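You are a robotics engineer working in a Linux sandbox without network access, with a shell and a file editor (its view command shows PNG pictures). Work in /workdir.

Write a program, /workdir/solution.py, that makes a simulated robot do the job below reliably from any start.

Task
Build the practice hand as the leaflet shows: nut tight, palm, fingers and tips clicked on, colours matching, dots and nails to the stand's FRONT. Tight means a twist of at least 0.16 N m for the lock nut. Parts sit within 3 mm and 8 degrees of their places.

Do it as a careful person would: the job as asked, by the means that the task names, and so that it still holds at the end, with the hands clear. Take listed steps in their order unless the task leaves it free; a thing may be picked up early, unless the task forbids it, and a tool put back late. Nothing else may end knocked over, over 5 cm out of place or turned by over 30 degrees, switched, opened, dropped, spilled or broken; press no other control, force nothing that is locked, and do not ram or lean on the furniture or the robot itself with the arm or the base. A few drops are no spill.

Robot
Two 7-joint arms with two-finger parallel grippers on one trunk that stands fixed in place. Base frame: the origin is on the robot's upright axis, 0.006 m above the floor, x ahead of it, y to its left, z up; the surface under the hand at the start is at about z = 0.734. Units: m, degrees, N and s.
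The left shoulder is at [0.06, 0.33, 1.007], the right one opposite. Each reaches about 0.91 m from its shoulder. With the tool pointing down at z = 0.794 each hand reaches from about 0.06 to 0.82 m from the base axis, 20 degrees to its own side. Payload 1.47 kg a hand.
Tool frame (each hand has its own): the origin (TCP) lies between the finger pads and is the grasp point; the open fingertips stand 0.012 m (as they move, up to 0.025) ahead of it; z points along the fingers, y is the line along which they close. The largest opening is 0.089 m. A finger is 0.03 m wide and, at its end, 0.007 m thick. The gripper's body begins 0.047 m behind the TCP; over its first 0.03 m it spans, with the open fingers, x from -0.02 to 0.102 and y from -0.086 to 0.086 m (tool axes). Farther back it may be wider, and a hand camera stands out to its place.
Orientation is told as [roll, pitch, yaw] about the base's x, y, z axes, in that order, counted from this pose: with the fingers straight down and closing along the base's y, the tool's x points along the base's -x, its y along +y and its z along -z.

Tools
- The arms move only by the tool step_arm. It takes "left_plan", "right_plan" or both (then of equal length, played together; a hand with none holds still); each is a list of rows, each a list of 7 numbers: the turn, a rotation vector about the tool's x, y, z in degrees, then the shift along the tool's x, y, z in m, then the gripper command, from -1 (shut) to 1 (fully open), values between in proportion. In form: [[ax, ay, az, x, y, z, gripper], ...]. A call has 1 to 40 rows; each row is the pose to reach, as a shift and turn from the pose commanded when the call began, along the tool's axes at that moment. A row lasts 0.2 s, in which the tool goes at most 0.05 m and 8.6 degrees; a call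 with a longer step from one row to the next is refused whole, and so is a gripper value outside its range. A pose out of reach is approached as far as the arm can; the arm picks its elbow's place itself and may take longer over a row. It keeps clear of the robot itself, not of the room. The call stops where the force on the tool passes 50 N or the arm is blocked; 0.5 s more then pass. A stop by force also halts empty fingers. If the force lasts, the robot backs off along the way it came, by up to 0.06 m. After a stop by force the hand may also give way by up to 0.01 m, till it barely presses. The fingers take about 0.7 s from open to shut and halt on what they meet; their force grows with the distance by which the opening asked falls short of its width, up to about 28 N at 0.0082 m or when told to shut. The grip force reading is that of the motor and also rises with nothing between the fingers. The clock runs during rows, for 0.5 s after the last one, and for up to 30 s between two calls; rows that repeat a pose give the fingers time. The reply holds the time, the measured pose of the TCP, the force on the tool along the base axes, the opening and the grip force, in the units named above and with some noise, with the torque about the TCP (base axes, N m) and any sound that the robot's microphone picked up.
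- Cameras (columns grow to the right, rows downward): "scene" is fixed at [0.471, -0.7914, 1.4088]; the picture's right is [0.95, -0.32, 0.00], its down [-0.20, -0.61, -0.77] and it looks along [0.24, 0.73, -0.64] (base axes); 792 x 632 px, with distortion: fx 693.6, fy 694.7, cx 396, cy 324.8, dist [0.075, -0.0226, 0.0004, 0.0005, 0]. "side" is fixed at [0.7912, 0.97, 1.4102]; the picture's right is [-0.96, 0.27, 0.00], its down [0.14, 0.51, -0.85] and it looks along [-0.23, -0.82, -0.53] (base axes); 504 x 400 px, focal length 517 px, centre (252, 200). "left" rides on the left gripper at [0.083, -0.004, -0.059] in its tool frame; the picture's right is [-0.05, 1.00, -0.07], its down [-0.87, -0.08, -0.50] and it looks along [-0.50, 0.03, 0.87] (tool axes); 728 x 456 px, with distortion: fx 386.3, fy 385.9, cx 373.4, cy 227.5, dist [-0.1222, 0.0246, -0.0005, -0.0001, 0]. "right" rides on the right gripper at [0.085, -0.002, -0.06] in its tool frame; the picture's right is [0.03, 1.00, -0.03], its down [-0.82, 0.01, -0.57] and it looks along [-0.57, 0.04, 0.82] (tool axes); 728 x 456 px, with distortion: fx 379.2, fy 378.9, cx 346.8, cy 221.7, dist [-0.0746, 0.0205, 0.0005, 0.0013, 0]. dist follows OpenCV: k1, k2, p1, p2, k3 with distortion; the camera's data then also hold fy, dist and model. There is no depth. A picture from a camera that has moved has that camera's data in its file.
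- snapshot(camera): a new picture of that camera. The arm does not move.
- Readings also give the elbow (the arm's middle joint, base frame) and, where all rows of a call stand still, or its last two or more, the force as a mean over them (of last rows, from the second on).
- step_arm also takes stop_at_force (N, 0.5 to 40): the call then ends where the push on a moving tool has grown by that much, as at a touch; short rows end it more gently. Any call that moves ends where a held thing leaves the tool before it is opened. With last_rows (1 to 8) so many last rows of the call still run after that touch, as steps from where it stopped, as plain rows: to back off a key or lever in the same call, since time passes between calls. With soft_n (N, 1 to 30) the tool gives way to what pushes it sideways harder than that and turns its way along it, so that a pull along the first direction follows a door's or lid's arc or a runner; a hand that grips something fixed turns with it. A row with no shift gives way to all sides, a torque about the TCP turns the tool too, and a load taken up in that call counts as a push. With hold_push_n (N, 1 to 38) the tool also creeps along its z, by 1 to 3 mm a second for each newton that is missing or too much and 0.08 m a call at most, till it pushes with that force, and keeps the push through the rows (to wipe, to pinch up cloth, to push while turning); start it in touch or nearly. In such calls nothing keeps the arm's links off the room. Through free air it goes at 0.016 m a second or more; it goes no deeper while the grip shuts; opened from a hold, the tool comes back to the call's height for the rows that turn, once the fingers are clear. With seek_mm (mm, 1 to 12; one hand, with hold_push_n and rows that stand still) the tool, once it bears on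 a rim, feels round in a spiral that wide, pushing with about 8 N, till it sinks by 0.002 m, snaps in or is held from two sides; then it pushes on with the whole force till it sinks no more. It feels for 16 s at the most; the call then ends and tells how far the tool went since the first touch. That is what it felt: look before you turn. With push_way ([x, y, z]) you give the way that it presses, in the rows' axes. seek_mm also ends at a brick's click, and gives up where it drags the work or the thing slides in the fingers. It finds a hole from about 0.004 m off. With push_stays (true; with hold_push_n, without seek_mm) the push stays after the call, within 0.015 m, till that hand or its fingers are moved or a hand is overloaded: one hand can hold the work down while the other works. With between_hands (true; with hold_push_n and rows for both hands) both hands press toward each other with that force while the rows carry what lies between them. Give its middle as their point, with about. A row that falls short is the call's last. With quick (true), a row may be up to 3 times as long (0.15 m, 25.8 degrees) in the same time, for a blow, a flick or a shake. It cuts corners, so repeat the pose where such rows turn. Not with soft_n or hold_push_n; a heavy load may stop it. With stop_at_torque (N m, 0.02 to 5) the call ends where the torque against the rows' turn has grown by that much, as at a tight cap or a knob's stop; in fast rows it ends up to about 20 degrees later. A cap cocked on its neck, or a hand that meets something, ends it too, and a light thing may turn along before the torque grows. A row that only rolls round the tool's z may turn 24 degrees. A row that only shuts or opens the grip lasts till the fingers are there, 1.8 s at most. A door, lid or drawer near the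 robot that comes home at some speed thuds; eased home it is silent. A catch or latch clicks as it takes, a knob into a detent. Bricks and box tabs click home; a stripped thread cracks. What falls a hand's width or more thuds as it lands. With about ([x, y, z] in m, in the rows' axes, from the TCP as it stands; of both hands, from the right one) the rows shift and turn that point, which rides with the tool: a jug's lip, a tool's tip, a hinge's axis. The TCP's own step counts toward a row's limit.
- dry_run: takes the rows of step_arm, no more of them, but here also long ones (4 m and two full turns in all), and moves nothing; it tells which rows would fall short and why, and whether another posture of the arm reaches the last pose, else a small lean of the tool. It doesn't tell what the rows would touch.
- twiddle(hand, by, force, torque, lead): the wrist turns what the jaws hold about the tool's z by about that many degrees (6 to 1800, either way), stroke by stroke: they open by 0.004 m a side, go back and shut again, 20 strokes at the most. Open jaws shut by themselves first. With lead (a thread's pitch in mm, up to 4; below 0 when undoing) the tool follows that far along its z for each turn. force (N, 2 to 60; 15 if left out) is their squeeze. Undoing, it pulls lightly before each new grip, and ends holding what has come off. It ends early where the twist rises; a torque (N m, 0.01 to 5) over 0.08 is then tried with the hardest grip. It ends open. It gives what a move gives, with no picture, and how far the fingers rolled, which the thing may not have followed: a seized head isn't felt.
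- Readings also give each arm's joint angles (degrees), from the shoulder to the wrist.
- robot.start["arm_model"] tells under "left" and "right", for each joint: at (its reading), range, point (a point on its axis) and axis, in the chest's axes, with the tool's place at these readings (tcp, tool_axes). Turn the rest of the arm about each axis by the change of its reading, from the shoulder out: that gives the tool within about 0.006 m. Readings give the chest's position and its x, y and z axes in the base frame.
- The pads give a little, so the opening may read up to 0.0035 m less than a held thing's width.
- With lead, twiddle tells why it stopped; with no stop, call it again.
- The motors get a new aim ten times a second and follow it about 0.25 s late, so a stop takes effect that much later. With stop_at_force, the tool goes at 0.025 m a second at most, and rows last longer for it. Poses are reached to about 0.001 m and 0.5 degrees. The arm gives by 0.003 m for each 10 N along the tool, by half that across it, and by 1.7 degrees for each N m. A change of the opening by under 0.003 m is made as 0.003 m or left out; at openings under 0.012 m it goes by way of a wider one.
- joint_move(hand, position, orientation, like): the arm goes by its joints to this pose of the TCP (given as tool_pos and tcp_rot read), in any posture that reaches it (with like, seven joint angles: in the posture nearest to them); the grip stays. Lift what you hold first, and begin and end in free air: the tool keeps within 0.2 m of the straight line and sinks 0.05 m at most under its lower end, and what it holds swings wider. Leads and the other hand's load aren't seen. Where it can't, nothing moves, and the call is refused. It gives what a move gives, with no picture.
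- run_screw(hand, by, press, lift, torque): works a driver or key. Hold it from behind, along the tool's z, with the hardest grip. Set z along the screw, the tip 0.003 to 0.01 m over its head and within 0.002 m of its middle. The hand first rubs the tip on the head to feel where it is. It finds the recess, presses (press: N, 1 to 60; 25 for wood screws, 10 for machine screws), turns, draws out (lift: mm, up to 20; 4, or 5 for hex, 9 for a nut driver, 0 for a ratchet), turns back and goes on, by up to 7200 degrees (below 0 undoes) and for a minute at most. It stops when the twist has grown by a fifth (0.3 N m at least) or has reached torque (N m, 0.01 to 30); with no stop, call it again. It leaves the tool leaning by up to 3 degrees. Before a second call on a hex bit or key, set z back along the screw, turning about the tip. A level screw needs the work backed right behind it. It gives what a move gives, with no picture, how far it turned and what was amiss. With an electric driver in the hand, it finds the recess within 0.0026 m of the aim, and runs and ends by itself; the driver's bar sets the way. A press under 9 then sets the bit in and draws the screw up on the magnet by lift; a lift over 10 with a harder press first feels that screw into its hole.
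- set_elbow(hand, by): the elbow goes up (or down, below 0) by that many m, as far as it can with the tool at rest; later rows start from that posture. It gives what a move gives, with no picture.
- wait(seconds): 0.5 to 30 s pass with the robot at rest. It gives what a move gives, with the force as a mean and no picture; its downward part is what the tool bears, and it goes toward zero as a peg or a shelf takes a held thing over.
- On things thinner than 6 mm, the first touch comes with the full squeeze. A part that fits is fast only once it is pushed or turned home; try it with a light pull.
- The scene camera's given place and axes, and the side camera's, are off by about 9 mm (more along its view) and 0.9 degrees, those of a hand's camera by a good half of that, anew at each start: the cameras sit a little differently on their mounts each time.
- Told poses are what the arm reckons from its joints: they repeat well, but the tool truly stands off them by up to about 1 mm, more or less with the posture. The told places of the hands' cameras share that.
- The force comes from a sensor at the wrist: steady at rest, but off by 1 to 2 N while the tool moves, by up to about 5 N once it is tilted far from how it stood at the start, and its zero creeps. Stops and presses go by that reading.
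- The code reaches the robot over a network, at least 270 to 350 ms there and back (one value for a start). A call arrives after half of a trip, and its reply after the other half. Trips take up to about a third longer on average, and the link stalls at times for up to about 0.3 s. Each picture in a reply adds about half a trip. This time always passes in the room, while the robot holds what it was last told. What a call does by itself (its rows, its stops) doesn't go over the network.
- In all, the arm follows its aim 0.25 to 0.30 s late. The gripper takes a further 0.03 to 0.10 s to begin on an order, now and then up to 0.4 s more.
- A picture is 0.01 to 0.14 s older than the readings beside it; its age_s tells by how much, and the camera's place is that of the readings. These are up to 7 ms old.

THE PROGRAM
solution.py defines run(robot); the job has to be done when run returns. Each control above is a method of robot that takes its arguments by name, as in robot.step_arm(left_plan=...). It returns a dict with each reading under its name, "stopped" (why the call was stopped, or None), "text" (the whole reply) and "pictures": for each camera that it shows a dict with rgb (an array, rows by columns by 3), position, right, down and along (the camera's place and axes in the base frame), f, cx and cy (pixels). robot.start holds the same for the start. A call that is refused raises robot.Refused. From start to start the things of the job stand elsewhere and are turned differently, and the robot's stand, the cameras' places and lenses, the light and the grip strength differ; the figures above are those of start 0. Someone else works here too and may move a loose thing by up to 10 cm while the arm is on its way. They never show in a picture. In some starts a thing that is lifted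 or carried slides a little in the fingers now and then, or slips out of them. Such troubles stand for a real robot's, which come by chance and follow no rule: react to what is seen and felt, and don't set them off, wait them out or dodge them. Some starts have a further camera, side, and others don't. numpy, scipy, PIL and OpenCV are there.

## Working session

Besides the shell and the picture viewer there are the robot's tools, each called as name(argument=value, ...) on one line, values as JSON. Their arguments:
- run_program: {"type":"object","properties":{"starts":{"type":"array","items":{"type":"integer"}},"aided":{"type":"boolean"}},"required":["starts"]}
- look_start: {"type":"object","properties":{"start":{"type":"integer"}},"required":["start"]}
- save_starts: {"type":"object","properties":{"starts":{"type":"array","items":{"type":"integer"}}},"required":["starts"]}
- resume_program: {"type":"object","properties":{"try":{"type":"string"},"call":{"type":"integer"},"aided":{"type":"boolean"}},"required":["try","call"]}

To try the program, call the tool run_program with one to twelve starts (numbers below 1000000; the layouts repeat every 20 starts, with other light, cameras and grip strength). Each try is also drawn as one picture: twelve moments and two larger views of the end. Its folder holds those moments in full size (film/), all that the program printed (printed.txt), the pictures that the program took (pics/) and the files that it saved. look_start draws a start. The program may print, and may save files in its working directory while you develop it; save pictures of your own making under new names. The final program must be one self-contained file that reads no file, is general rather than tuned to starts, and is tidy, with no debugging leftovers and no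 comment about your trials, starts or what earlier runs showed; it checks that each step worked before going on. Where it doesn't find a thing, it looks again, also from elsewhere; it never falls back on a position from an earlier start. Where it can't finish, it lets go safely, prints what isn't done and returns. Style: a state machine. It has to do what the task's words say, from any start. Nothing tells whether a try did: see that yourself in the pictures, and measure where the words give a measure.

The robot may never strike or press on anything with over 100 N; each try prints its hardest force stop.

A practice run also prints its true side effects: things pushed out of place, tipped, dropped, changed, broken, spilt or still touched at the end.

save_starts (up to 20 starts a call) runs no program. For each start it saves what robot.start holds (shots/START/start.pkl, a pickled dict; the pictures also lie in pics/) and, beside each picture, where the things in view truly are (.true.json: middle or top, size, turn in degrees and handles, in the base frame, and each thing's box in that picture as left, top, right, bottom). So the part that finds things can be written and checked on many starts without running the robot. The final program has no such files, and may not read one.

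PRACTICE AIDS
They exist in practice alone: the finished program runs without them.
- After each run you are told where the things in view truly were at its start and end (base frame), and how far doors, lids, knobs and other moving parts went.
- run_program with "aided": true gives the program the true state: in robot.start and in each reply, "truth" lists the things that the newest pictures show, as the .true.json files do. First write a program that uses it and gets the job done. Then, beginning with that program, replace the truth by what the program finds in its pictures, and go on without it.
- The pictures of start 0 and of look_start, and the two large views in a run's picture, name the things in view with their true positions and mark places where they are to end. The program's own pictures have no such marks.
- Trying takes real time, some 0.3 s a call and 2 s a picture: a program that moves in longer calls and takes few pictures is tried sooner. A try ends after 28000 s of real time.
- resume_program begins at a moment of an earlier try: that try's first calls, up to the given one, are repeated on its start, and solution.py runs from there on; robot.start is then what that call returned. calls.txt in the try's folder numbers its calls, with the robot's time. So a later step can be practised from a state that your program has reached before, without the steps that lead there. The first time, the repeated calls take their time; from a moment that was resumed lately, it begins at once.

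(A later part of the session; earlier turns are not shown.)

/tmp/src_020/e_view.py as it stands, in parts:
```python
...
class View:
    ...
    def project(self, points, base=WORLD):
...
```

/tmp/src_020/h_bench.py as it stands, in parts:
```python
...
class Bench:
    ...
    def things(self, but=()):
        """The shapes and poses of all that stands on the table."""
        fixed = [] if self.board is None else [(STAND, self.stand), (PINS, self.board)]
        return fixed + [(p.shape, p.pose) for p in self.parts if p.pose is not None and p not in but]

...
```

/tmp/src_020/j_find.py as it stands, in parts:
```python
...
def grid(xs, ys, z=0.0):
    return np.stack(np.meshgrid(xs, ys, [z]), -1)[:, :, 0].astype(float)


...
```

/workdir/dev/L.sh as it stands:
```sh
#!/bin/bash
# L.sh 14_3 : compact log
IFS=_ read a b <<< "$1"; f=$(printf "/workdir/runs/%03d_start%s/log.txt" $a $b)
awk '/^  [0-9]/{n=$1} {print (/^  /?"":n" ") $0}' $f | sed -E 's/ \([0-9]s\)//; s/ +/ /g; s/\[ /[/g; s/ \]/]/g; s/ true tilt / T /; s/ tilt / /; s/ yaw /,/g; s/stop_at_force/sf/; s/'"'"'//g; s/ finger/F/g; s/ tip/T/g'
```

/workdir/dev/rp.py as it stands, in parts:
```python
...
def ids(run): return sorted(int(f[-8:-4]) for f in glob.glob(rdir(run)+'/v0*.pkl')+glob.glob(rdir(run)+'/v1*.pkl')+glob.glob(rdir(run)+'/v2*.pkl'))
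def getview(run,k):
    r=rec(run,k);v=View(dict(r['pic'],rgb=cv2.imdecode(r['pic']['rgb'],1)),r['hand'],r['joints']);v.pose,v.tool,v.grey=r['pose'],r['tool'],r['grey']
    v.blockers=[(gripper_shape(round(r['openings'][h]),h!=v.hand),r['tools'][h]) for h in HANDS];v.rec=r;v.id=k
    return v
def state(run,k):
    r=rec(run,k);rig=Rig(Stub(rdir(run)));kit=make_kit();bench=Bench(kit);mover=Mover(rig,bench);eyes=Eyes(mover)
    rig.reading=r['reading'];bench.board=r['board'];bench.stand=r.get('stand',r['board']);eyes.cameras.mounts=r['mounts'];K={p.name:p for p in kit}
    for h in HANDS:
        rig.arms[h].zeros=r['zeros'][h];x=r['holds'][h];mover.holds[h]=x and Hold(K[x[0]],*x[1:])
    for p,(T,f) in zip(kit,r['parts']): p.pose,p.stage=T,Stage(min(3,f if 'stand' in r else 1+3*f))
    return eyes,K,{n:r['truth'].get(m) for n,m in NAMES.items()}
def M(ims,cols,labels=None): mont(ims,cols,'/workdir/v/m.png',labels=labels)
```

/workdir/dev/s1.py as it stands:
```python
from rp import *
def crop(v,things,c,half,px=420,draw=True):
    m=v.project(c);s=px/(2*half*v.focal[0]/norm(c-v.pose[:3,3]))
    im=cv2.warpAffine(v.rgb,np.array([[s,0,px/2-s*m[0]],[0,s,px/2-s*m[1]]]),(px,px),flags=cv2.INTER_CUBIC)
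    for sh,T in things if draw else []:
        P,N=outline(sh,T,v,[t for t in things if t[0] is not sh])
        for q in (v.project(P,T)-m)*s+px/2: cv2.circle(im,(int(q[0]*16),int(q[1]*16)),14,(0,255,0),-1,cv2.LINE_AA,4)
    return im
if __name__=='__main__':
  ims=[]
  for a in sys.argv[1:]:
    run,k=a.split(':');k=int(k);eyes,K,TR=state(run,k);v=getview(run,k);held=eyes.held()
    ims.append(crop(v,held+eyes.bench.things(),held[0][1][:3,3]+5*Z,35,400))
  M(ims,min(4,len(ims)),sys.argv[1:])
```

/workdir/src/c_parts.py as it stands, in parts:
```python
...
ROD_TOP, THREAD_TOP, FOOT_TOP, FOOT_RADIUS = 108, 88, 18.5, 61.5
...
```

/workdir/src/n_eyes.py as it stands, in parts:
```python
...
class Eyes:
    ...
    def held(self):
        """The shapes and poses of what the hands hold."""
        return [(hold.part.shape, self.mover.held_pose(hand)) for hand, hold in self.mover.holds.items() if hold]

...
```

View /workdir/runs/022_start101/film.png

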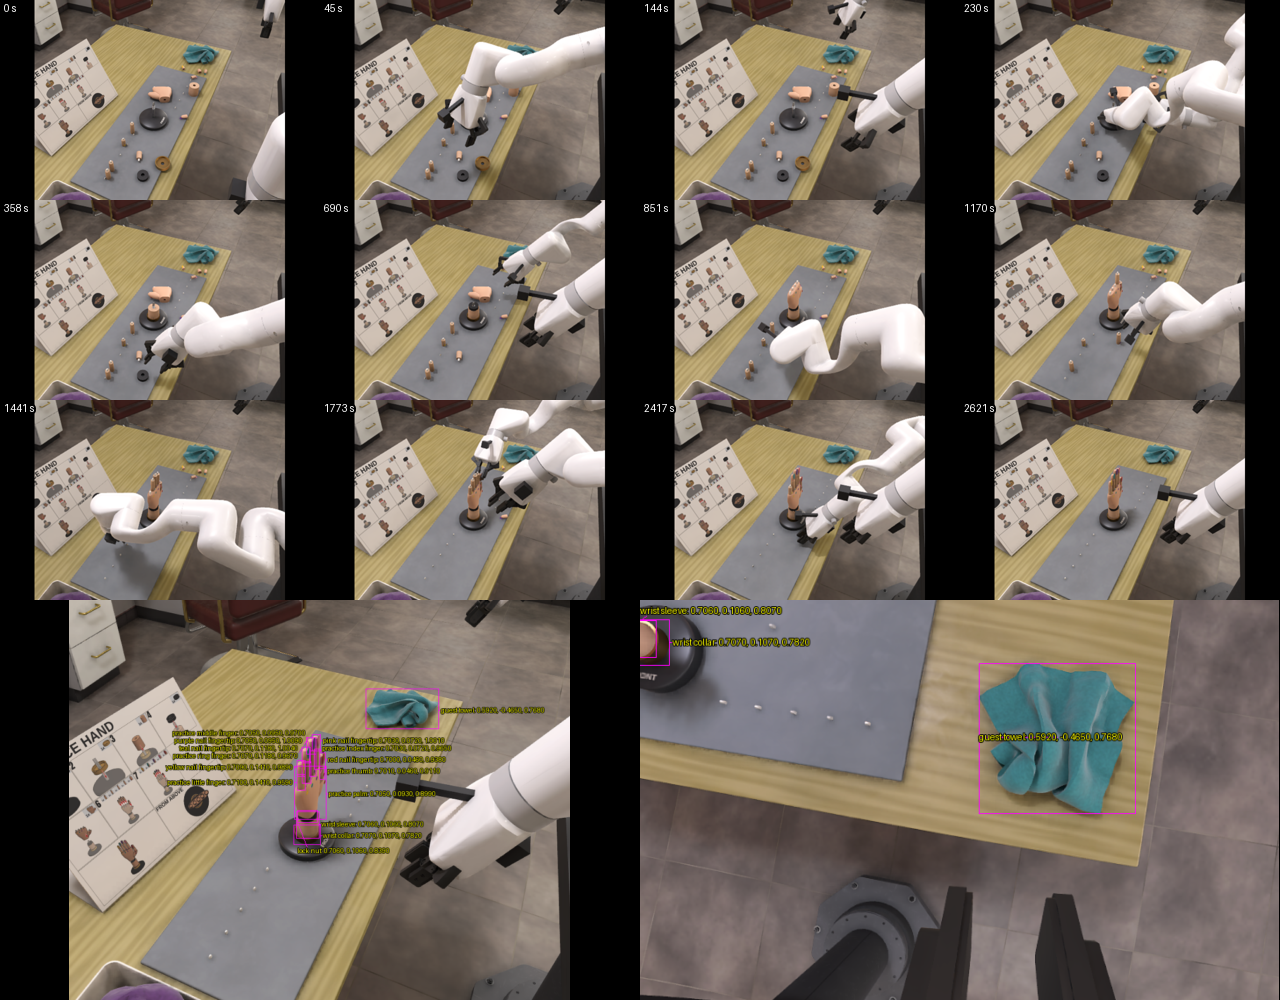

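```bash
cd /workdir/dev; ./L.sh 22_104 | awk '$1>=425 && $1<=484' | grep -vE "snap|withdraw" | cut -c1-175 | tail -42; grep -h -o "left the tool" ../runs/01[456]*/log.txt ../runs/022*/log.txt | wc -l; grep -c "^pick " ../runs/01[456]*/log.txt ../runs/022*/log.txt | awk -F: '{s+=$2} END {print s}';  grep "left the tool" ../runs/01[456]*/log.txt ../runs/022*/log.txt | cut -c9-120
```

```text
441 set_down left
 442 t837 joint l [737. 313. 983.] F [0.7 -0.4 -0.8] Tz-0.07 w21.5 
 443 t838 joint l [650.6 289.4 1158.3] F [1. -0.9 -1.2] Tz-0.14 w21.5 
 444 t840 joint l [656.9 274.9 1098.5] F [1.3 -1.4 -1.3] Tz-0.17 w21.5 
 445 t842 joint l [655.6 273.6 1067.5] F [1.5 -1.8 -1.1] Tz-0.15 w21.5 
 446 t843 joint l [646.2 281.2 1056.7] F [1.6 -3. -1.1] Tz0.00 w21.5 
 447 t845 joint l [644.1 309.5 938.2] F [1.4 -2.7 -0.7] Tz0.25 w21.5 
 448 t846 joint l [583.2 273.2 824.8] F [1.5 -2.4 -0.6] Tz0.28 w20.9 
450 sight_held q0.41 [607.3 268.7 817.6] 1.4,88.7 | err [-0.7 0.7 0.6] T 1,91.0 inhand [-27.4 -0.6 24.1]
 451 t850 step_ l [582.7 273.6 788.6] F [1.4 -2.5 -1.] Tz0.29 w20.9 {sf: 5.0} 
 452 t853 step_ l [582.7 273.9 785.6] F [1.8 -2.4 0.] Tz0.28 w20.9 {sf: 2.5} {stopped: row 10: touch}
452 release thumbF
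 453 t854 step_ l [582.7 273.9 785.5] F [1.3 -2.4 -0.8] Tz0.28 w28.7 
 454 t856 step_ l [554.9 279.6 785.] F [1.5 -2.3 -1.2] Tz0.27 w28.7 {sf: 10} 
 455 t860 step_ l [554.9 279.3 864.9] F [1.4 -2.3 -1.2] Tz0.27 w28.7 {sf: 10} 
 456 t862 joint l [549.4 262.8 840.3] F [1.2 -1.9 -1.2] Tz0.11 w28.7 
 457 t864 joint l [556.3 274.7 918.2] F [1. -1.5 -1.1] Tz0.13 w28.7 
 458 t866 joint l [564. 264. 913.8] F [0.7 -1. -0.9] Tz0.07 w28.7 
 459 t867 joint l [557.5 271.2 871.6] F [0.4 -0.6 -0.4] Tz0.03 w28.7 
 462 t870 joint l [644.3 288.8 885.] F [0.8 -0.8 -0.7] Tz0.06 w28.7 
 463 t872 joint l [652.9 267.3 892.] F [0.8 -1.1 -1.2] Tz0.06 w28.7 
 464 t874 joint l [582.5 282.8 880.4] F [0.5 -0.5 -0.8] Tz0.01 w28.7 
466 inspect thumbF [606.9 269.1 777.4] 0.0,92.2 | err [-0.1 1.1 0.4] T 0,93.0
466 plan thumbF: left merit 1.01 th25 ph-180 w19.5 cost 1.8 to [697.7 1.9 893.8] seats=True 
466 pick thumbF
 467 t879 step_ l [582.9 282.9 880.3] F [0.5 -1. -0.6] Tz0.02 w31.9 
 468 t881 joint l [608. 252.4 837.6] F [-0.6 -0.7 -0.3] Tz-0.05 w31.9 
470 confirm thumbF q0.74 [606.9 268.5 777.6] 0.1,92.1 | err [-0.1 0.5 0.6] T 0,93.0
 471 t885 step_ l [606.8 270.3 797.1] F [-0.2 -0.7 -0.4] Tz-0.01 w31.9 {sf: 5.0} 
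 472 t887 step_ l [607. 271.5 793.9] F [-0.1 -0.5 -0.3] Tz-0.02 w31.9 {sf: 5.0} 
 473 t888 step_ l [607. 272.4 794.2] F [-0.3 -0.5 -0.2] Tz-0.02 w19.7 
 474 t891 step_ l [606.8 272.7 834.9] F [-0.2 -0.5 -0.4] Tz-0.02 w19.7 {sf: 20} 
475 sight_held q0.20 [607.2 269.1 818.1] 0.2,90.9 | err [0.2 0.1 0.1] T 0,92.0 inhand [-18.5 0.1 31.5]
475 put_on left
 476 t893 joint l [635.6 209.9 952.8] F [-0.2 -0.4 -0.7] Tz-0.01 w19.7 
 477 t895 joint l [633.9 190.5 1114.9] F [0. -0.5 -0.8] Tz0.00 w19.7 
 478 t897 joint l [650.6 117.6 1081.9] F [0.3 -1.9 -1.8] Tz0.06 w0.0 {stopped: stopped: the held thing left the tool, heard: thud, thud, differs: array([3., -4., -6., 4., -0.,
 479 t899 step_ l [650.7 118.7 1083.8] F [0.2 -0.2 -0.7] Tz0.00 w20.0 {heard: thud, thud}
479 !! put_on [thumbF] n479: the thumbF slipped out of the jaws
 480 t901 joint l [632.6 126.6 1077.8] F [0.1 -0.9 -0.6] Tz0.05 w20.0 
 481 t902 joint l [598.3 121.8 1038.2] F [0.5 -0.7 -0.6] Tz0.05 w20.0 
 482 t904 joint l [523.3 83.8 953.1] F [0.3 -0.7 -0.9] Tz0.03 w20.0 
5
321
015_start1/log.txt:  217 t396 joint l [651.3 217.3 832.3] F [ 0.5  0.1 -0.4] Tz0.03 w0.0  {'stopped': 'stopped: 
016_start2/log.txt:  163 t286 joint l [560.5  50.5 812. ] F [ 0.3 -0.2  0.8] Tz0.01 w0.0  {'stopped': 'stopped: 
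016_start5/log.txt:  151 t276 joint l [650.8 300.8 821.9] F [-0.5  0.4 -0.2] Tz-0.04 w0.0  {'stopped': 'stopped:
016_start7/log.txt:  129 t230 step_ r [ 829.1 -175.5  818. ] F [-0.3  0.2 -0.4] Tz-0.02 w0.0 {'stop_at_force': 1
022_start104/log.txt:  478 t897 joint l [ 650.6  117.6 1081.9] F [ 0.3 -1.9 -1.8] Tz0.06 w0.0  {'stopped': 'stop
```

```bash
cd /workdir/dev; cat > g3.py <<'EOF'
from s1 import *
ims=[];lab=[]
for a in sys.argv[2:]:
    run,k=a.split(':');k=[i for i in ids(run) if i<=int(k)][-1];eyes,K,TR=state(run,k);v=getview(run,k);p=K[sys.argv[1]];t=TR[p.name];print(run,k,t['centre'],t['yaw'],t['tilt'])
    ims.append(crop(v,eyes.bench.things()+eyes.held(),np.array(t['centre'])*1e3,40+p.shape.radius,420));lab.append(f'{run}:{k}')
M(ims,min(4,len(ims)),lab)
EOF
timeout 100 python g3.py palm 22_119:475 22_119:479 22_115:370 22_115:391; ./L.sh 22_115 | awk '$1>=360 && $1<=500' | grep -E "plan|touch|sight|step_.*w5|!!" | cut -c1-165 | head -24
```

```text
22_119 474 [0.754, -0.04, 0.773] 72.0 95
22_119 479 [0.754, -0.04, 0.773] 72.0 95
22_115 367 [0.739, -0.016, 0.77] -158.0 96
22_115 388 [0.739, -0.015, 0.77] -159.0 96
360 plan palm: right merit 0.58 th-90 ph-100 w52.7 cost -0.4 to [771.7 -58.2 1776.7] seats=False left merit 1.06 th-80 ph0 w35.6 cost 0.0 to [679.3 192.1 848.6]
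 370 t749 step_ r [769.4 -63.4 790.5] F [0.5 1.4 -0.6] Tz-0.03 w54.7 
372 !! pick [palm] n372: the jaws missed the palm
383 plan palm: right merit 0.55 th90 ph80 w52.7 cost -0.4 to [770.8 -57.9 1776.4] seats=False left merit 1.11 th-80 ph0 w35.6 cost 0.0 to [679.3 192.1 848.6]
 391 t789 step_ r [768.5 -62.5 791.3] F [-0.3 0.9 1.4] Tz-0.01 w54.7 
393 !! pick [palm] n393: the jaws missed the palm
405 plan palm: right merit 0.59 th-90 ph-100 w52.7 cost -0.7 to [770.3 -56.9 1776.6] seats=False left merit 1.18 th-90 ph0 w35.6 cost 0.0 to [679.3 192.1 848.6]
 415 t834 step_ r [768. -61.6 790.5] F [-0.1 0.7 -0.9] Tz0.00 w54.7 
417 !! pick [palm] n417: the jaws missed the palm
428 plan palm: right merit 0.68 th90 ph80 w52.7 cost -1.7 to [769.7 -56. 1776.6] seats=False left merit 1.25 th-80 ph0 w35.6 cost 0.0 to [679.3 192.1 848.6]
 436 t872 step_ r [767.5 -60.6 791.] F [0.6 0.5 -0.9] Tz-0.05 w54.7 
438 !! pick [palm] n438: the jaws missed the palm
450 plan palm: right merit 0.62 th90 ph80 w52.7 cost -1.7 to [769.4 -55.5 1776.5] seats=False left merit 1.28 th20 ph-180 w35.6 cost 0.0 to [679.3 192.1 848.6]
 459 t915 step_ r [766.8 -61. 791.7] F [-0.4 -1.5 -0.3] Tz0.04 w54.7 
461 !! pick [palm] n461: the jaws missed the palm
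473 plan palm: right merit 0.74 th-95 ph-100 w52.7 cost -1.4 to [768.4 -55.6 1776.7] seats=False left merit 1.20 th10 ph-180 w35.6 cost 0.0 to [679.3 192.1 848.6]
 483 t958 step_ r [766.9 -62.9 789.6] F [-0.2 1. -0.7] Tz-0.03 w54.5 
 484 t960 step_ r [767.2 -63. 830.] F [-0.4 1. -2.1] Tz-0.01 w54.5 {sf: 20} 
485 sight_held q0.91 [741.5 -11.2 810.6] 96.9,-164.2 | err [1.5 -1.2 0.6] T 96,-164.0 inhand [-6.5 0.1 12.6]
 489 t969 step_ l [460.6 397. 1097.8] F [0.3 -0.7 -0.1] Tz0.09 w59.2 
496 sight_held q0.70 [632.1 62.5 906.4] 80.6,-153.3 | err [1.1 0.5 0.4] T 81,-153.0 inhand [-7.6 -0. 14.1]
 497 t982 step_ l [629.6 82. 923.2] F [-1.1 -1.2 0.] Tz0.27 w59.2 {sf: 5.0} 
 498 t983 step_ l [631.8 78.8 921.3] F [-0.5 -0.8 -0.1] Tz0.18 w59.2 {sf: 5.0} 
```

View /workdir/v/m.png

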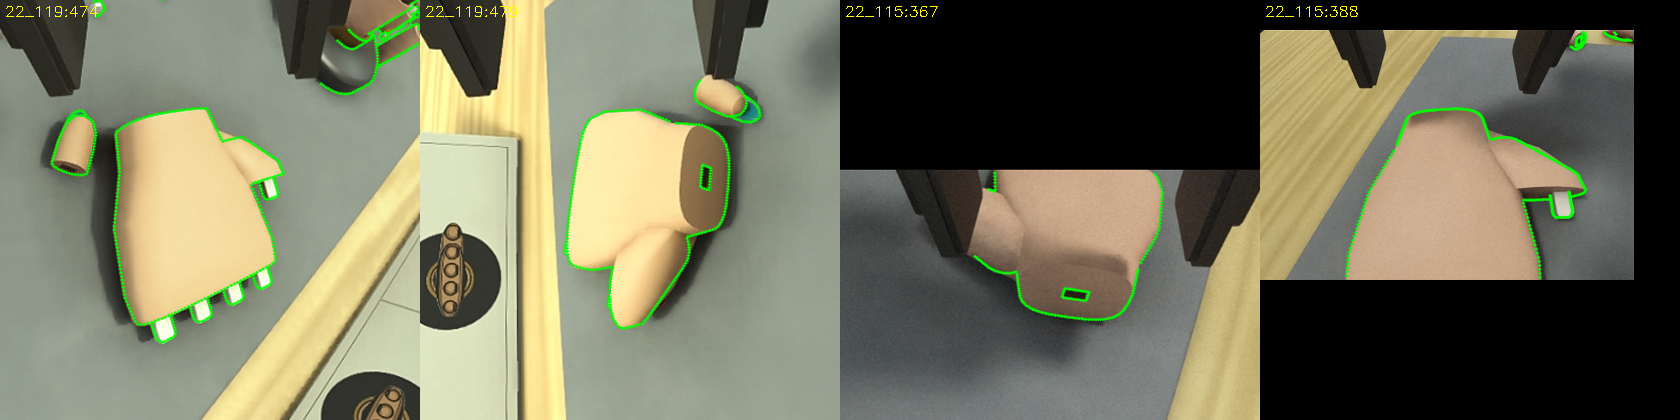

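```bash
cd /workdir/dev; ./L.sh 22_106 | grep -vE "^ |withdraw|^[0-9]+ pick|stroke" | awk '$1>=70 && $1<=215' | cut -c1-150 | head -20;  ./L.sh 22_106 | grep -vE "^ |withdraw|^[0-9]+ pick|stroke|bear" | awk '$1>=560 && $1<=1090' | grep -vE "slide_on palm k([2-9]|1[0-9]) False" | cut -c1-150; timeout 100 python g3.py collar 22_106:85 22_106:91 22_106:110 22_106:116
```

```text
71 survey (36s) board [724.4 82.7 741.4] -88.5 missing []
84 inspect collar [859.5 122.4 748.4] 0.5,-1.6 | err [0.5 -0.6 0.4] T 0,63.0
84 plan collar: left merit 0.61 th40 ph-180 w56.2 cost 1.5 to [724.4 82.7 761.4] seats=True 
91 !! pick [collar] n91: the collar is no longer where it was
102 search collar [824.8 76.1 748.] 0.7,1.1 | err [0.8 -0.9 -0.] T 0,71.0
116 inspect collar [824.5 76.4 748.3] 0.8,2.9 | err [0.5 -0.6 0.3] T 0,71.0
116 !! pick [collar] n116: no way to grip the collar
131 inspect collar [824.6 76.2 748.2] 0.6,2.3 | err [0.6 -0.8 0.2] T 0,71.0
131 !! pick [collar] n131: no way to grip the collar
146 inspect collar [824.7 76.5 748.3] 0.8,2.8 | err [0.7 -0.5 0.3] T 0,71.0
146 plan collar: left merit 0.21 th20 ph160 w56.1 cost 7.2 to [627.8 -49.9 741.4] seats=False 
152 confirm collar q0.80 [824.9 76.3 749.4] 0.1,3.3 | err [0.9 -0.7 1.4] T 0,71.0
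157 sight_held q0.67 [824.9 76.2 789.] 0.7,3.2 | err [0.9 -0.8 -0.] T 0,71.0 inhand [-4.8 0.1 30.3]
157 set_down left
163 sight_held q0.59 [629.1 -49.7 790.1] 0.3,-108.6 | err [0.1 -0.7 0.1] T 1,-41.0 inhand [-4.7 -0.2 30.6]
165 release collar
181 inspect collar [628.3 -49.9 748.4] 0.7,-108.2 | err [0.3 0.1 0.4] T 0,-41.0
181 plan collar: left merit 0.71 th40 ph-100 w56.2 cost -1.1 to [724.4 82.7 761.4] seats=True 
189 confirm collar q0.79 [628.5 -49.9 749.5] 0.7,-108.2 | err [0.5 0.1 1.5] T 0,-41.0
194 sight_held q0.77 [628.3 -51. 789.6] 0.2,-107.9 | err [0.3 0. 0.6] T 0,-41.0 inhand [-16.8 0.2 24.7]
565 confirm palm q0.77 [742.1 -81.3 755.9] 95.9,49.8 | err [0.1 -0.3 -0.1] T 96,50.0
570 sight_held q0.83 [742.9 -81.8 796.7] 96.5,49.7 | err [0.9 1.2 0.7] T 96,48.0 inhand [-6.3 -0.1 14.6]
570 hand_over
580 sight_held q0.82 [676.3 -48.3 889.6] 118.6,-47.3 | err [0.3 -1.3 -0.4] T 118,-47.0 inhand [-6.3 0.2 14.9]
583 release palm
587 put_on left
592 sight_held q0.64 [722.1 73.1 916.8] 0.6,-88.8 | err [0.1 0.1 -0.2] T 1,-89.0 inhand [52.4 -0.5 32.]
600 track s[0.66, 0.66, 0.66] [721.4 86.4] -88.7 true [721. 86.] -99.0
600 sight_held q0.73 [722.7 71.8 907.6] 0.9,-88.4 | err [-0.3 -0.2 -0.4] T 1,-89.0 inhand [52.2 -0.1 32.7]
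600 aim 2 [721.4 99. 893.9] move [-0.3 2.2 -22.9] turn [1. 0.1 -0.3]
603 track s[0.66, 0.66, 0.66] [721.5 86.4] -88.7 true [721. 86.] -99.0
603 sight_held q0.79 [722.1 73.2 903.1] 0.3,-89.3 | err [0.1 0.2 0.1] T 0,-89.0 inhand [52.2 -0.1 32.7]
603 aim 2 [721.6 98.7 894.1] move [0.1 -0.4 -18.4] turn [-0.1 0.2 0.5]
613 slide_on palm k0 False off [0.6 -0.7 18.3]
615 track s[0.66, 0.66, 0.66] [721.5 86.4] -88.7 true [721. 86.] -99.0
615 sight_held q0.77 [722.6 72.3 903.5] 0.8,-88.5 | err [0.6 0.3 0.5] T 1,-89.0 inhand [51.8 -0. 32.2]
615 aim 2 [721.7 98.9 894.2] move [-0.6 0.3 -18.1] turn [-0.3 0.7 -0.2]
620 slide_on palm k0 False off [0.5 0.7 17.9]
625 slide_on palm k1 False off [-0. 1.2 17.8]
662 track s[0.68, 0.68, 0.68] [721.4 86.4] -88.7 true [721. 86.] -99.0
662 sight_held q0.77 [721. 75.3 903.3] 0.5,-88.7 | err [0. 0.3 0.3] T 0,-89.0 inhand [52. -0. 32.]
662 aim 2 [721.5 99. 893.7] move [1.4 -2.7 -18.5] turn [-0.4 0. -0.1]
672 slide_on palm k0 False off [-0.9 0.3 18.2]
677 slide_on palm k1 False off [-1.8 1.3 18.4]
772 !! put_on [palm] n772: the palm doesnt go on
777 set_down left
777 !! recover [palm] n777: no free way for the left arm
777 set_down left
777 !! recover [palm] n777: no free way for the left arm
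777 set_down left
782 sight_held q0.78 [760.6 -87.1 831.8] 2.6,-46.2 | err [-0.4 -0.1 -0.2] T 2,-46.0 inhand [52.9 0.1 30.]
783 release palm
799 inspect palm [759.5 -85.5 792.6] 0.2,-45.9 | err [-0.5 -0.5 0.6] T 0,-46.0
799 plan palm: left merit 1.01 th-50 ph0 w35.6 cost -1.8 to [721.4 86.4 833.6] seats=True 
808 confirm palm q0.74 [759.5 -84.7 792.4] 0.1,-45.8 | err [-0.5 0.3 0.4] T 0,-46.0
813 sight_held q0.89 [760. -84.8 832.4] 1.1,-46.2 | err [-0. 0.2 -0.6] T 0,-46.0 inhand [42.3 0.3 50.3]
813 put_on left
818 sight_held q0.92 [721.7 73. 916.1] 0.2,-88.4 | err [-0.3 0. -0.9] T 1,-88.0 inhand [42.6 0.2 50.7]
826 track s[0.65, 0.65, 0.65] [721.1 86.5] -88.7 true [721. 86.] -98.0
826 sight_held q0.79 [721.1 72.6 908.2] 0.6,-89.9 | err [0.1 -0.4 0.2] T 1,-89.0 inhand [41.9 -0. 51.]
826 aim 2 [720.6 99. 898.6] move [-0.8 0.9 -23.3] turn [0.6 0.3 1.2]
829 track s[0.67, 0.67, 0.67] [721.3 86.4] -88.7 true [721. 86.] -98.0
829 sight_held q0.83 [721.6 72.9 903.5] 0.4,-87.8 | err [0.6 -0.1 -0.5] T 0,-88.0 inhand [42.2 0.1 51.1]
829 aim 2 [721.9 99. 898.5] move [1.4 -0.4 -19.2] turn [-0.2 -0.3 -0.9]
839 slide_on palm k0 False off [0.4 3.5 18.]
841 track s[0.71, 0.71, 0.71] [721.2 86.6] -88.7 true [721. 86.] -98.0
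841 sight_held q0.77 [722.9 76.9 904.6] 3.2,-89.4 | err [-0.1 -0.1 0.6] T 3,-89.0 inhand [39.7 0.1 51.7]
841 aim 2 [721.8 97.7 898.3] move [-0.7 -1. -18.9] turn [3.2 -0.1 0.6]
846 slide_on palm k0 False off [0.2 2.2 17.9]
851 slide_on palm k1 False off [-0.9 1.3 17.8]
893 track s[0.69, 0.69, 0.69] [721.2 86.5] -88.8 true [721. 86.] -98.0
893 sight_held q0.75 [723. 75.1 904.1] 4.5,-90.0 | err [-0. 0.1 0.1] T 5,-89.0 inhand [37.9 -0. 54.3]
893 aim 2 [720.8 95.1 899.8] move [-2.1 1.7 -18.] turn [4.6 -0.1 1.3]
903 slide_on palm k0 False off [0.3 -1.3 18.5]
913 slide_on palm k1 False off [-0.2 -0. 18.3]
1003 !! put_on [palm] n1003: the palm doesnt go on
1008 set_down left
1012 sight_held q0.92 [759.7 -46.1 831.9] 1.0,-45.5 | err [-0.3 -0.1 -0.1] T 0,-45.0 inhand [38.7 -0.3 53.7]
1014 release palm
1030 inspect palm [760.4 -46.6 792.3] 0.2,-45.2 | err [0.4 -0.6 0.3] T 0,-45.0
1030 plan palm: left merit 1.24 th30 ph-180 w35.6 cost -2.2 to [721.2 86.5 833.6] seats=True 
1037 confirm palm q0.91 [760.6 -46.4 792.5] 0.2,-45.3 | err [0.6 -0.4 0.5] T 0,-45.0
1042 sight_held q0.82 [760.8 -46.3 832.7] 0.4,-45.2 | err [-0.2 -0.3 -0.3] T 0,-45.0 inhand [-28.7 -0.4 64.3]
1042 put_on left
1046 sight_held q0.82 [720.9 72.7 915.] 0.1,-88.8 | err [-0.1 -0.3 0.] T 0,-89.0 inhand [-29. -0.1 64.5]
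1054 track s[0.68, 0.68, 0.68] [721.4 86.3] -88.8 true [721. 86.] -98.0
1054 sight_held q0.77 [721.7 73.2 907.6] 0.3,-88.7 | err [0.7 0.2 -0.4] T 0,-89.0 inhand [-29.1 -0.2 64.2]
1054 aim 2 [721.2 93.9 903.8] move [0.1 -0.5 -23.] turn [-0.2 -0.1 0.]
1057 track s[0.68, 0.68, 0.68] [721.2 86.3] -88.8 true [721. 86.] -98.0
1057 sight_held q0.77 [721.7 73.1 903.8] 0.4,-88.8 | err [-0.3 0.1 -0.2] T 0,-89.0 inhand [-29.1 -0.3 63.9]
1057 aim 2 [721.1 94. 903.9] move [0.1 -0.5 -18.8] turn [-0.3 -0.1 0.]
1065 slide_on palm k0 True off [0.5 16. 4.8]
1069 release palm clicks 0 off [0. 31. -7.5]
1073 track s[0.79, 0.78, 0.79] [721.3 85.9] -88.7 true [721. 86.] -98.0
1073 on_seat palm q0.06 [0. -0.1 -0.4] [-1.2 -0.7 0.6] SEAT [721.6 72.3 884.6] 0.0,-88.7 | err [-63.4 -196.7 115.6] T 82,45.0
1086 track s[0.65, 0.65, 0.65] [721.5 85.7] -88.7 true [721. 86.] -98.0
1086 on_seat palm q0.03 [-3.5 -3.4 0.2] [-2.6 2.7 2.5] SEAT [721.8 72.1 884.6] 0.0,-88.7 | err [-63.2 -196.9 115.6] T 82,45.0
1086 !! check [palm] n1086: the palm is not on its seat
22_106 84 [0.859, 0.123, 0.748] 63.0 0
22_106 91 [0.824, 0.077, 0.748] 71.0 0
22_106 109 [0.824, 0.077, 0.748] 71.0 0
22_106 116 [0.824, 0.077, 0.748] 71.0 0
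```

View /workdir/v/m.png

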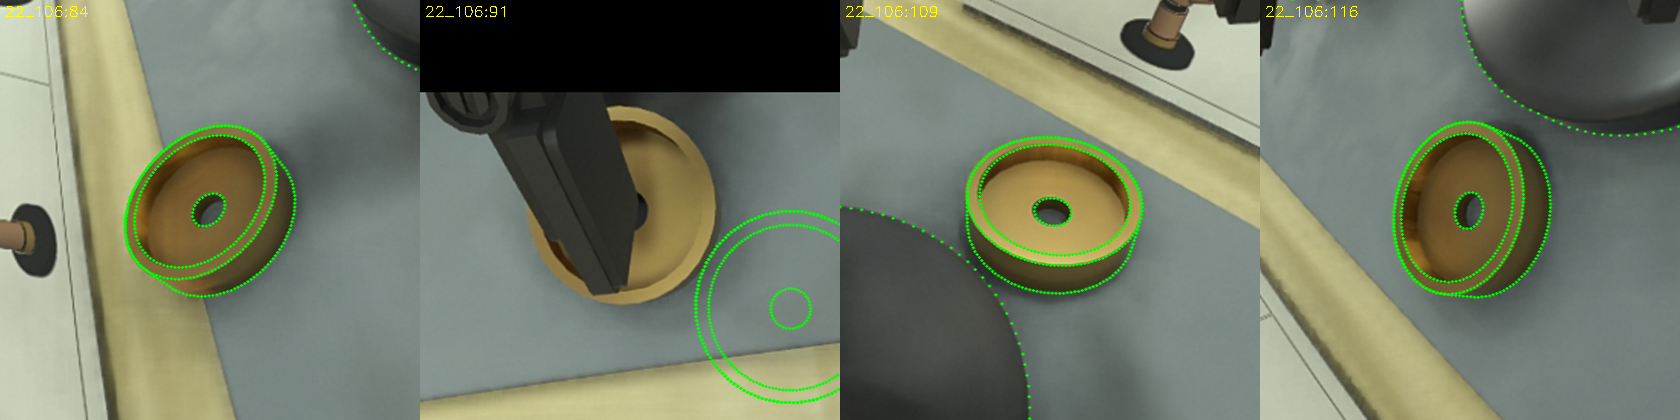

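```bash
cd /workdir/dev; for r in 101 104 106 107 115 116 118; do ./L.sh 22_$r | grep -E "track|tighten" | grep -B1 -A1 tighten | sed -E 's/s\[[^]]*\]//' | tr '\n' ' '; echo; done; ./L.sh 22_106 | sed -n '/tighten/,/inspect/p' | grep -v joint | cut -c1-150 | awk 'NR<=16 || NR>=150' | head -40
```

```text
219 track  [707.3 106.8] -96.1 true [707. 106.] -96.0 227 tighten nut 308 track  [708.1 106.7] -96.1 true [707. 106.] -96.0 
222 track  [701.8 62.3] -93.5 true [702. 62.] -94.0 227 tighten nut 347 track  [701.6 63.2] -93.5 true [701. 62.] -94.0 
345 track  [723.9 82.8] -88.6 true [724. 83.] -89.0 350 tighten nut 548 track  [722. 85.7] -88.7 true [721. 86.] -99.0 
320 track  [723.1 47.5] -86.9 true [722. 47.] -87.0 325 tighten nut 445 track  [724.2 48.2] -86.9 true [723. 48.] -94.0 
263 track  [679.2 191.9] -88.3 true [678. 192.] -88.0 268 tighten nut 348 track  [679.3 192.1] -88.3 true [678. 192.] -88.0 
218 track  [735.1 137.8] -87.8 true [734. 138.] -88.0 223 tighten nut 342 track  [735.7 137.6] -87.9 true [735. 138.] -88.0 
215 track  [698.1 92.] -88.2 true [698. 92.] -88.0 220 tighten nut 302 track  [698.2 91.8] -88.3 true [698. 92.] -88.0 
350 tighten nut
 356 t666 step_ l [719.4 89.3 892.1] F [-0.9 -0.1 -0.1] Tz0.02 w54.0 
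 360 t673 step_ l [725.2 82.9 850.8] F [-0.9 -0.1 -0.4] Tz-0.06 w54.0 {sf: 5.0} 
 361 t675 step_ l [725.1 83.1 851.3] F [-1.2 0.2 2.2] Tz-0.07 w40.5 
 362 t678 step_ l [724.4 82. 850.8] F [-1.9 0.3 0.8] Tz0.04 w40.5 {stop_at_torque: 0.3} 
362 stroke 0.10
 363 t680 step_ l [724.4 82. 850.7] F [-1.1 0.2 -0.3] Tz0.05 w49.2 
 364 t683 step_ l [724.8 83.4 851.3] F [-0.9 0. -0.3] Tz-0.06 w49.2 
 365 t685 step_ l [725. 83.5 851.] F [1.6 -0.2 -0.3] Tz-0.11 w41.7 
 366 t688 step_ l [724.4 81.7 850.3] F [-3.6 0.9 -0.4] Tz0.05 w41.7 {stop_at_torque: 0.3} 
366 stroke 0.11
 367 t690 step_ l [724.6 81.4 850.6] F [-1.2 0. -0.4] Tz0.05 w49.5 
 368 t693 step_ l [725. 83.1 851.2] F [-1. 0. -0.1] Tz-0.06 w49.5 
 369 t695 step_ l [724.7 83.2 850.9] F [-0.9 0.1 0.] Tz-0.09 w40.8 
 370 t698 step_ l [724. 82.2 850.2] F [-2.6 0.6 -0.2] Tz0.05 w40.8 {stop_at_torque: 0.3} 
370 stroke 0.11
 487 t948 step_ l [725.4 81.6 851.3] F [-1.3 -2. 6.6] Tz0.09 w40.5 
 488 t950 step_ l [725.4 81.6 851.3] F [-2.1 -2. 7.7] Tz0.08 w40.5 
 489 t951 step_ l [725.4 81.5 851.3] F [-2.6 -1.9 7.9] Tz0.07 w40.5 
 490 t952 step_ l [725.3 81.5 851.2] F [-2.5 -1.7 7.8] Tz0.06 w40.5 
 491 t954 step_ l [725.3 81.5 851.2] F [-2.4 -1.3 8.] Tz0.07 w40.5 
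 492 t955 step_ l [725.3 81.5 851.2] F [-1.5 -1.2 6.6] Tz0.06 w40.5 
 493 t957 step_ l [725.3 81.5 851.1] F [-1.7 -1.5 7.] Tz0.03 w39.9 
 494 t958 step_ l [725.2 81.5 851.1] F [-1.6 -1.6 6.9] Tz0.09 w39.9 
 495 t960 step_ l [725.2 81.5 851.1] F [-1.6 -1.5 6.6] Tz0.08 w39.9 
 496 t961 step_ l [725.2 81.6 851.1] F [-1.6 -1.6 6.6] Tz0.08 w39.9 
 497 t963 step_ l [725.1 81.6 851.] F [-1.7 -1.5 6.9] Tz0.08 w39.9 
497 stroke 0.14
 498 t964 step_ l [725.1 81.7 850.9] F [-1.1 0.1 -0.6] Tz0.07 w50.1 
 499 t968 step_ l [726.4 83.4 852.2] F [-1. 0.4 -0.7] Tz-0.09 w50.1 
 500 t970 step_ l [726.3 83.8 851.9] F [-1. 0.4 -0.6] Tz-0.08 w41.7 
 501 t974 step_ l [725.4 81.8 851.2] F [-1.8 -2.1 -0.5] Tz0.08 w41.7 {stop_at_torque: 0.3} 
 502 t976 step_ l [725.4 81.7 851.2] F [-1.1 -2.1 6.3] Tz0.06 w41.7 
 503 t977 step_ l [725.3 81.7 851.2] F [-1.7 -2.1 6.3] Tz0.09 w41.7 
 504 t978 step_ l [725.3 81.7 851.2] F [-1.5 -1.8 6.3] Tz0.09 w41.7 
 505 t980 step_ l [725.3 81.7 851.2] F [-1.6 -1.4 6.4] Tz0.07 w41.7 
 506 t981 step_ l [725.3 81.7 851.2] F [-1.6 -1.4 6.3] Tz0.07 w41.7 
 507 t983 step_ l [725.3 81.7 851.2] F [-1.6 -1.3 6.4] Tz0.07 w41.7 
 508 t984 step_ l [725.3 81.7 851.2] F [-1.4 -1.4 6.4] Tz0.07 w41.7 
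 509 t986 step_ l [725.2 81.8 851.2] F [-1.7 -1.8 6.6] Tz0.07 w41.7 
```

```bash
cd /workdir/dev; cat > f1.py <<'EOF'
from s1 import *
# rectified top of the stand's foot
ims=[];lab=[]
for a in sys.argv[1:]:
    run,k=a.split(':');k=[i for i in ids(run) if i<=int(k)][-1];eyes,K,TR=state(run,k);v=getview(run,k)
    P=grid(np.arange(-65,65,.4),np.arange(65,-65,-.4))+FOOT_TOP*Z;P=P if P[0,1,0]!=P[0,0,0] else P.transpose(1,0,2)
    u=v.project(P,eyes.bench.stand).astype(np.float32);ims.append(cv2.remap(v.rgb,u[...,0],u[...,1],cv2.INTER_CUBIC));lab.append(f'{run}:{k}')
M(ims,4,lab)
EOF
python -c "
from rp import *
print(ids('22_106')[:13],ids('22_107')[:13])"; timeout 100 python f1.py 22_106:8 22_106:33 22_106:45 22_106:600 22_107:8 22_107:33 22_107:45 22_106:1086
```

```text
[11, 16, 19, 27, 31, 38, 46, 50, 54, 61, 65, 71, 78] [11, 18, 23, 29, 33, 40, 48, 52, 56, 63, 67, 73, 81]Traceback (most recent call last):
  File "/workdir/dev/f1.py", line 5, in <module>
    run,k=a.split(':');k=[i for i in ids(run) if i<=int(k)][-1];eyes,K,TR=state(run,k);v=getview(run,k)
                         ~~~~~~~~~~~~~~~~~~~~~~~~~~~~~~~~~~^^^^
IndexError: list index out of range
```

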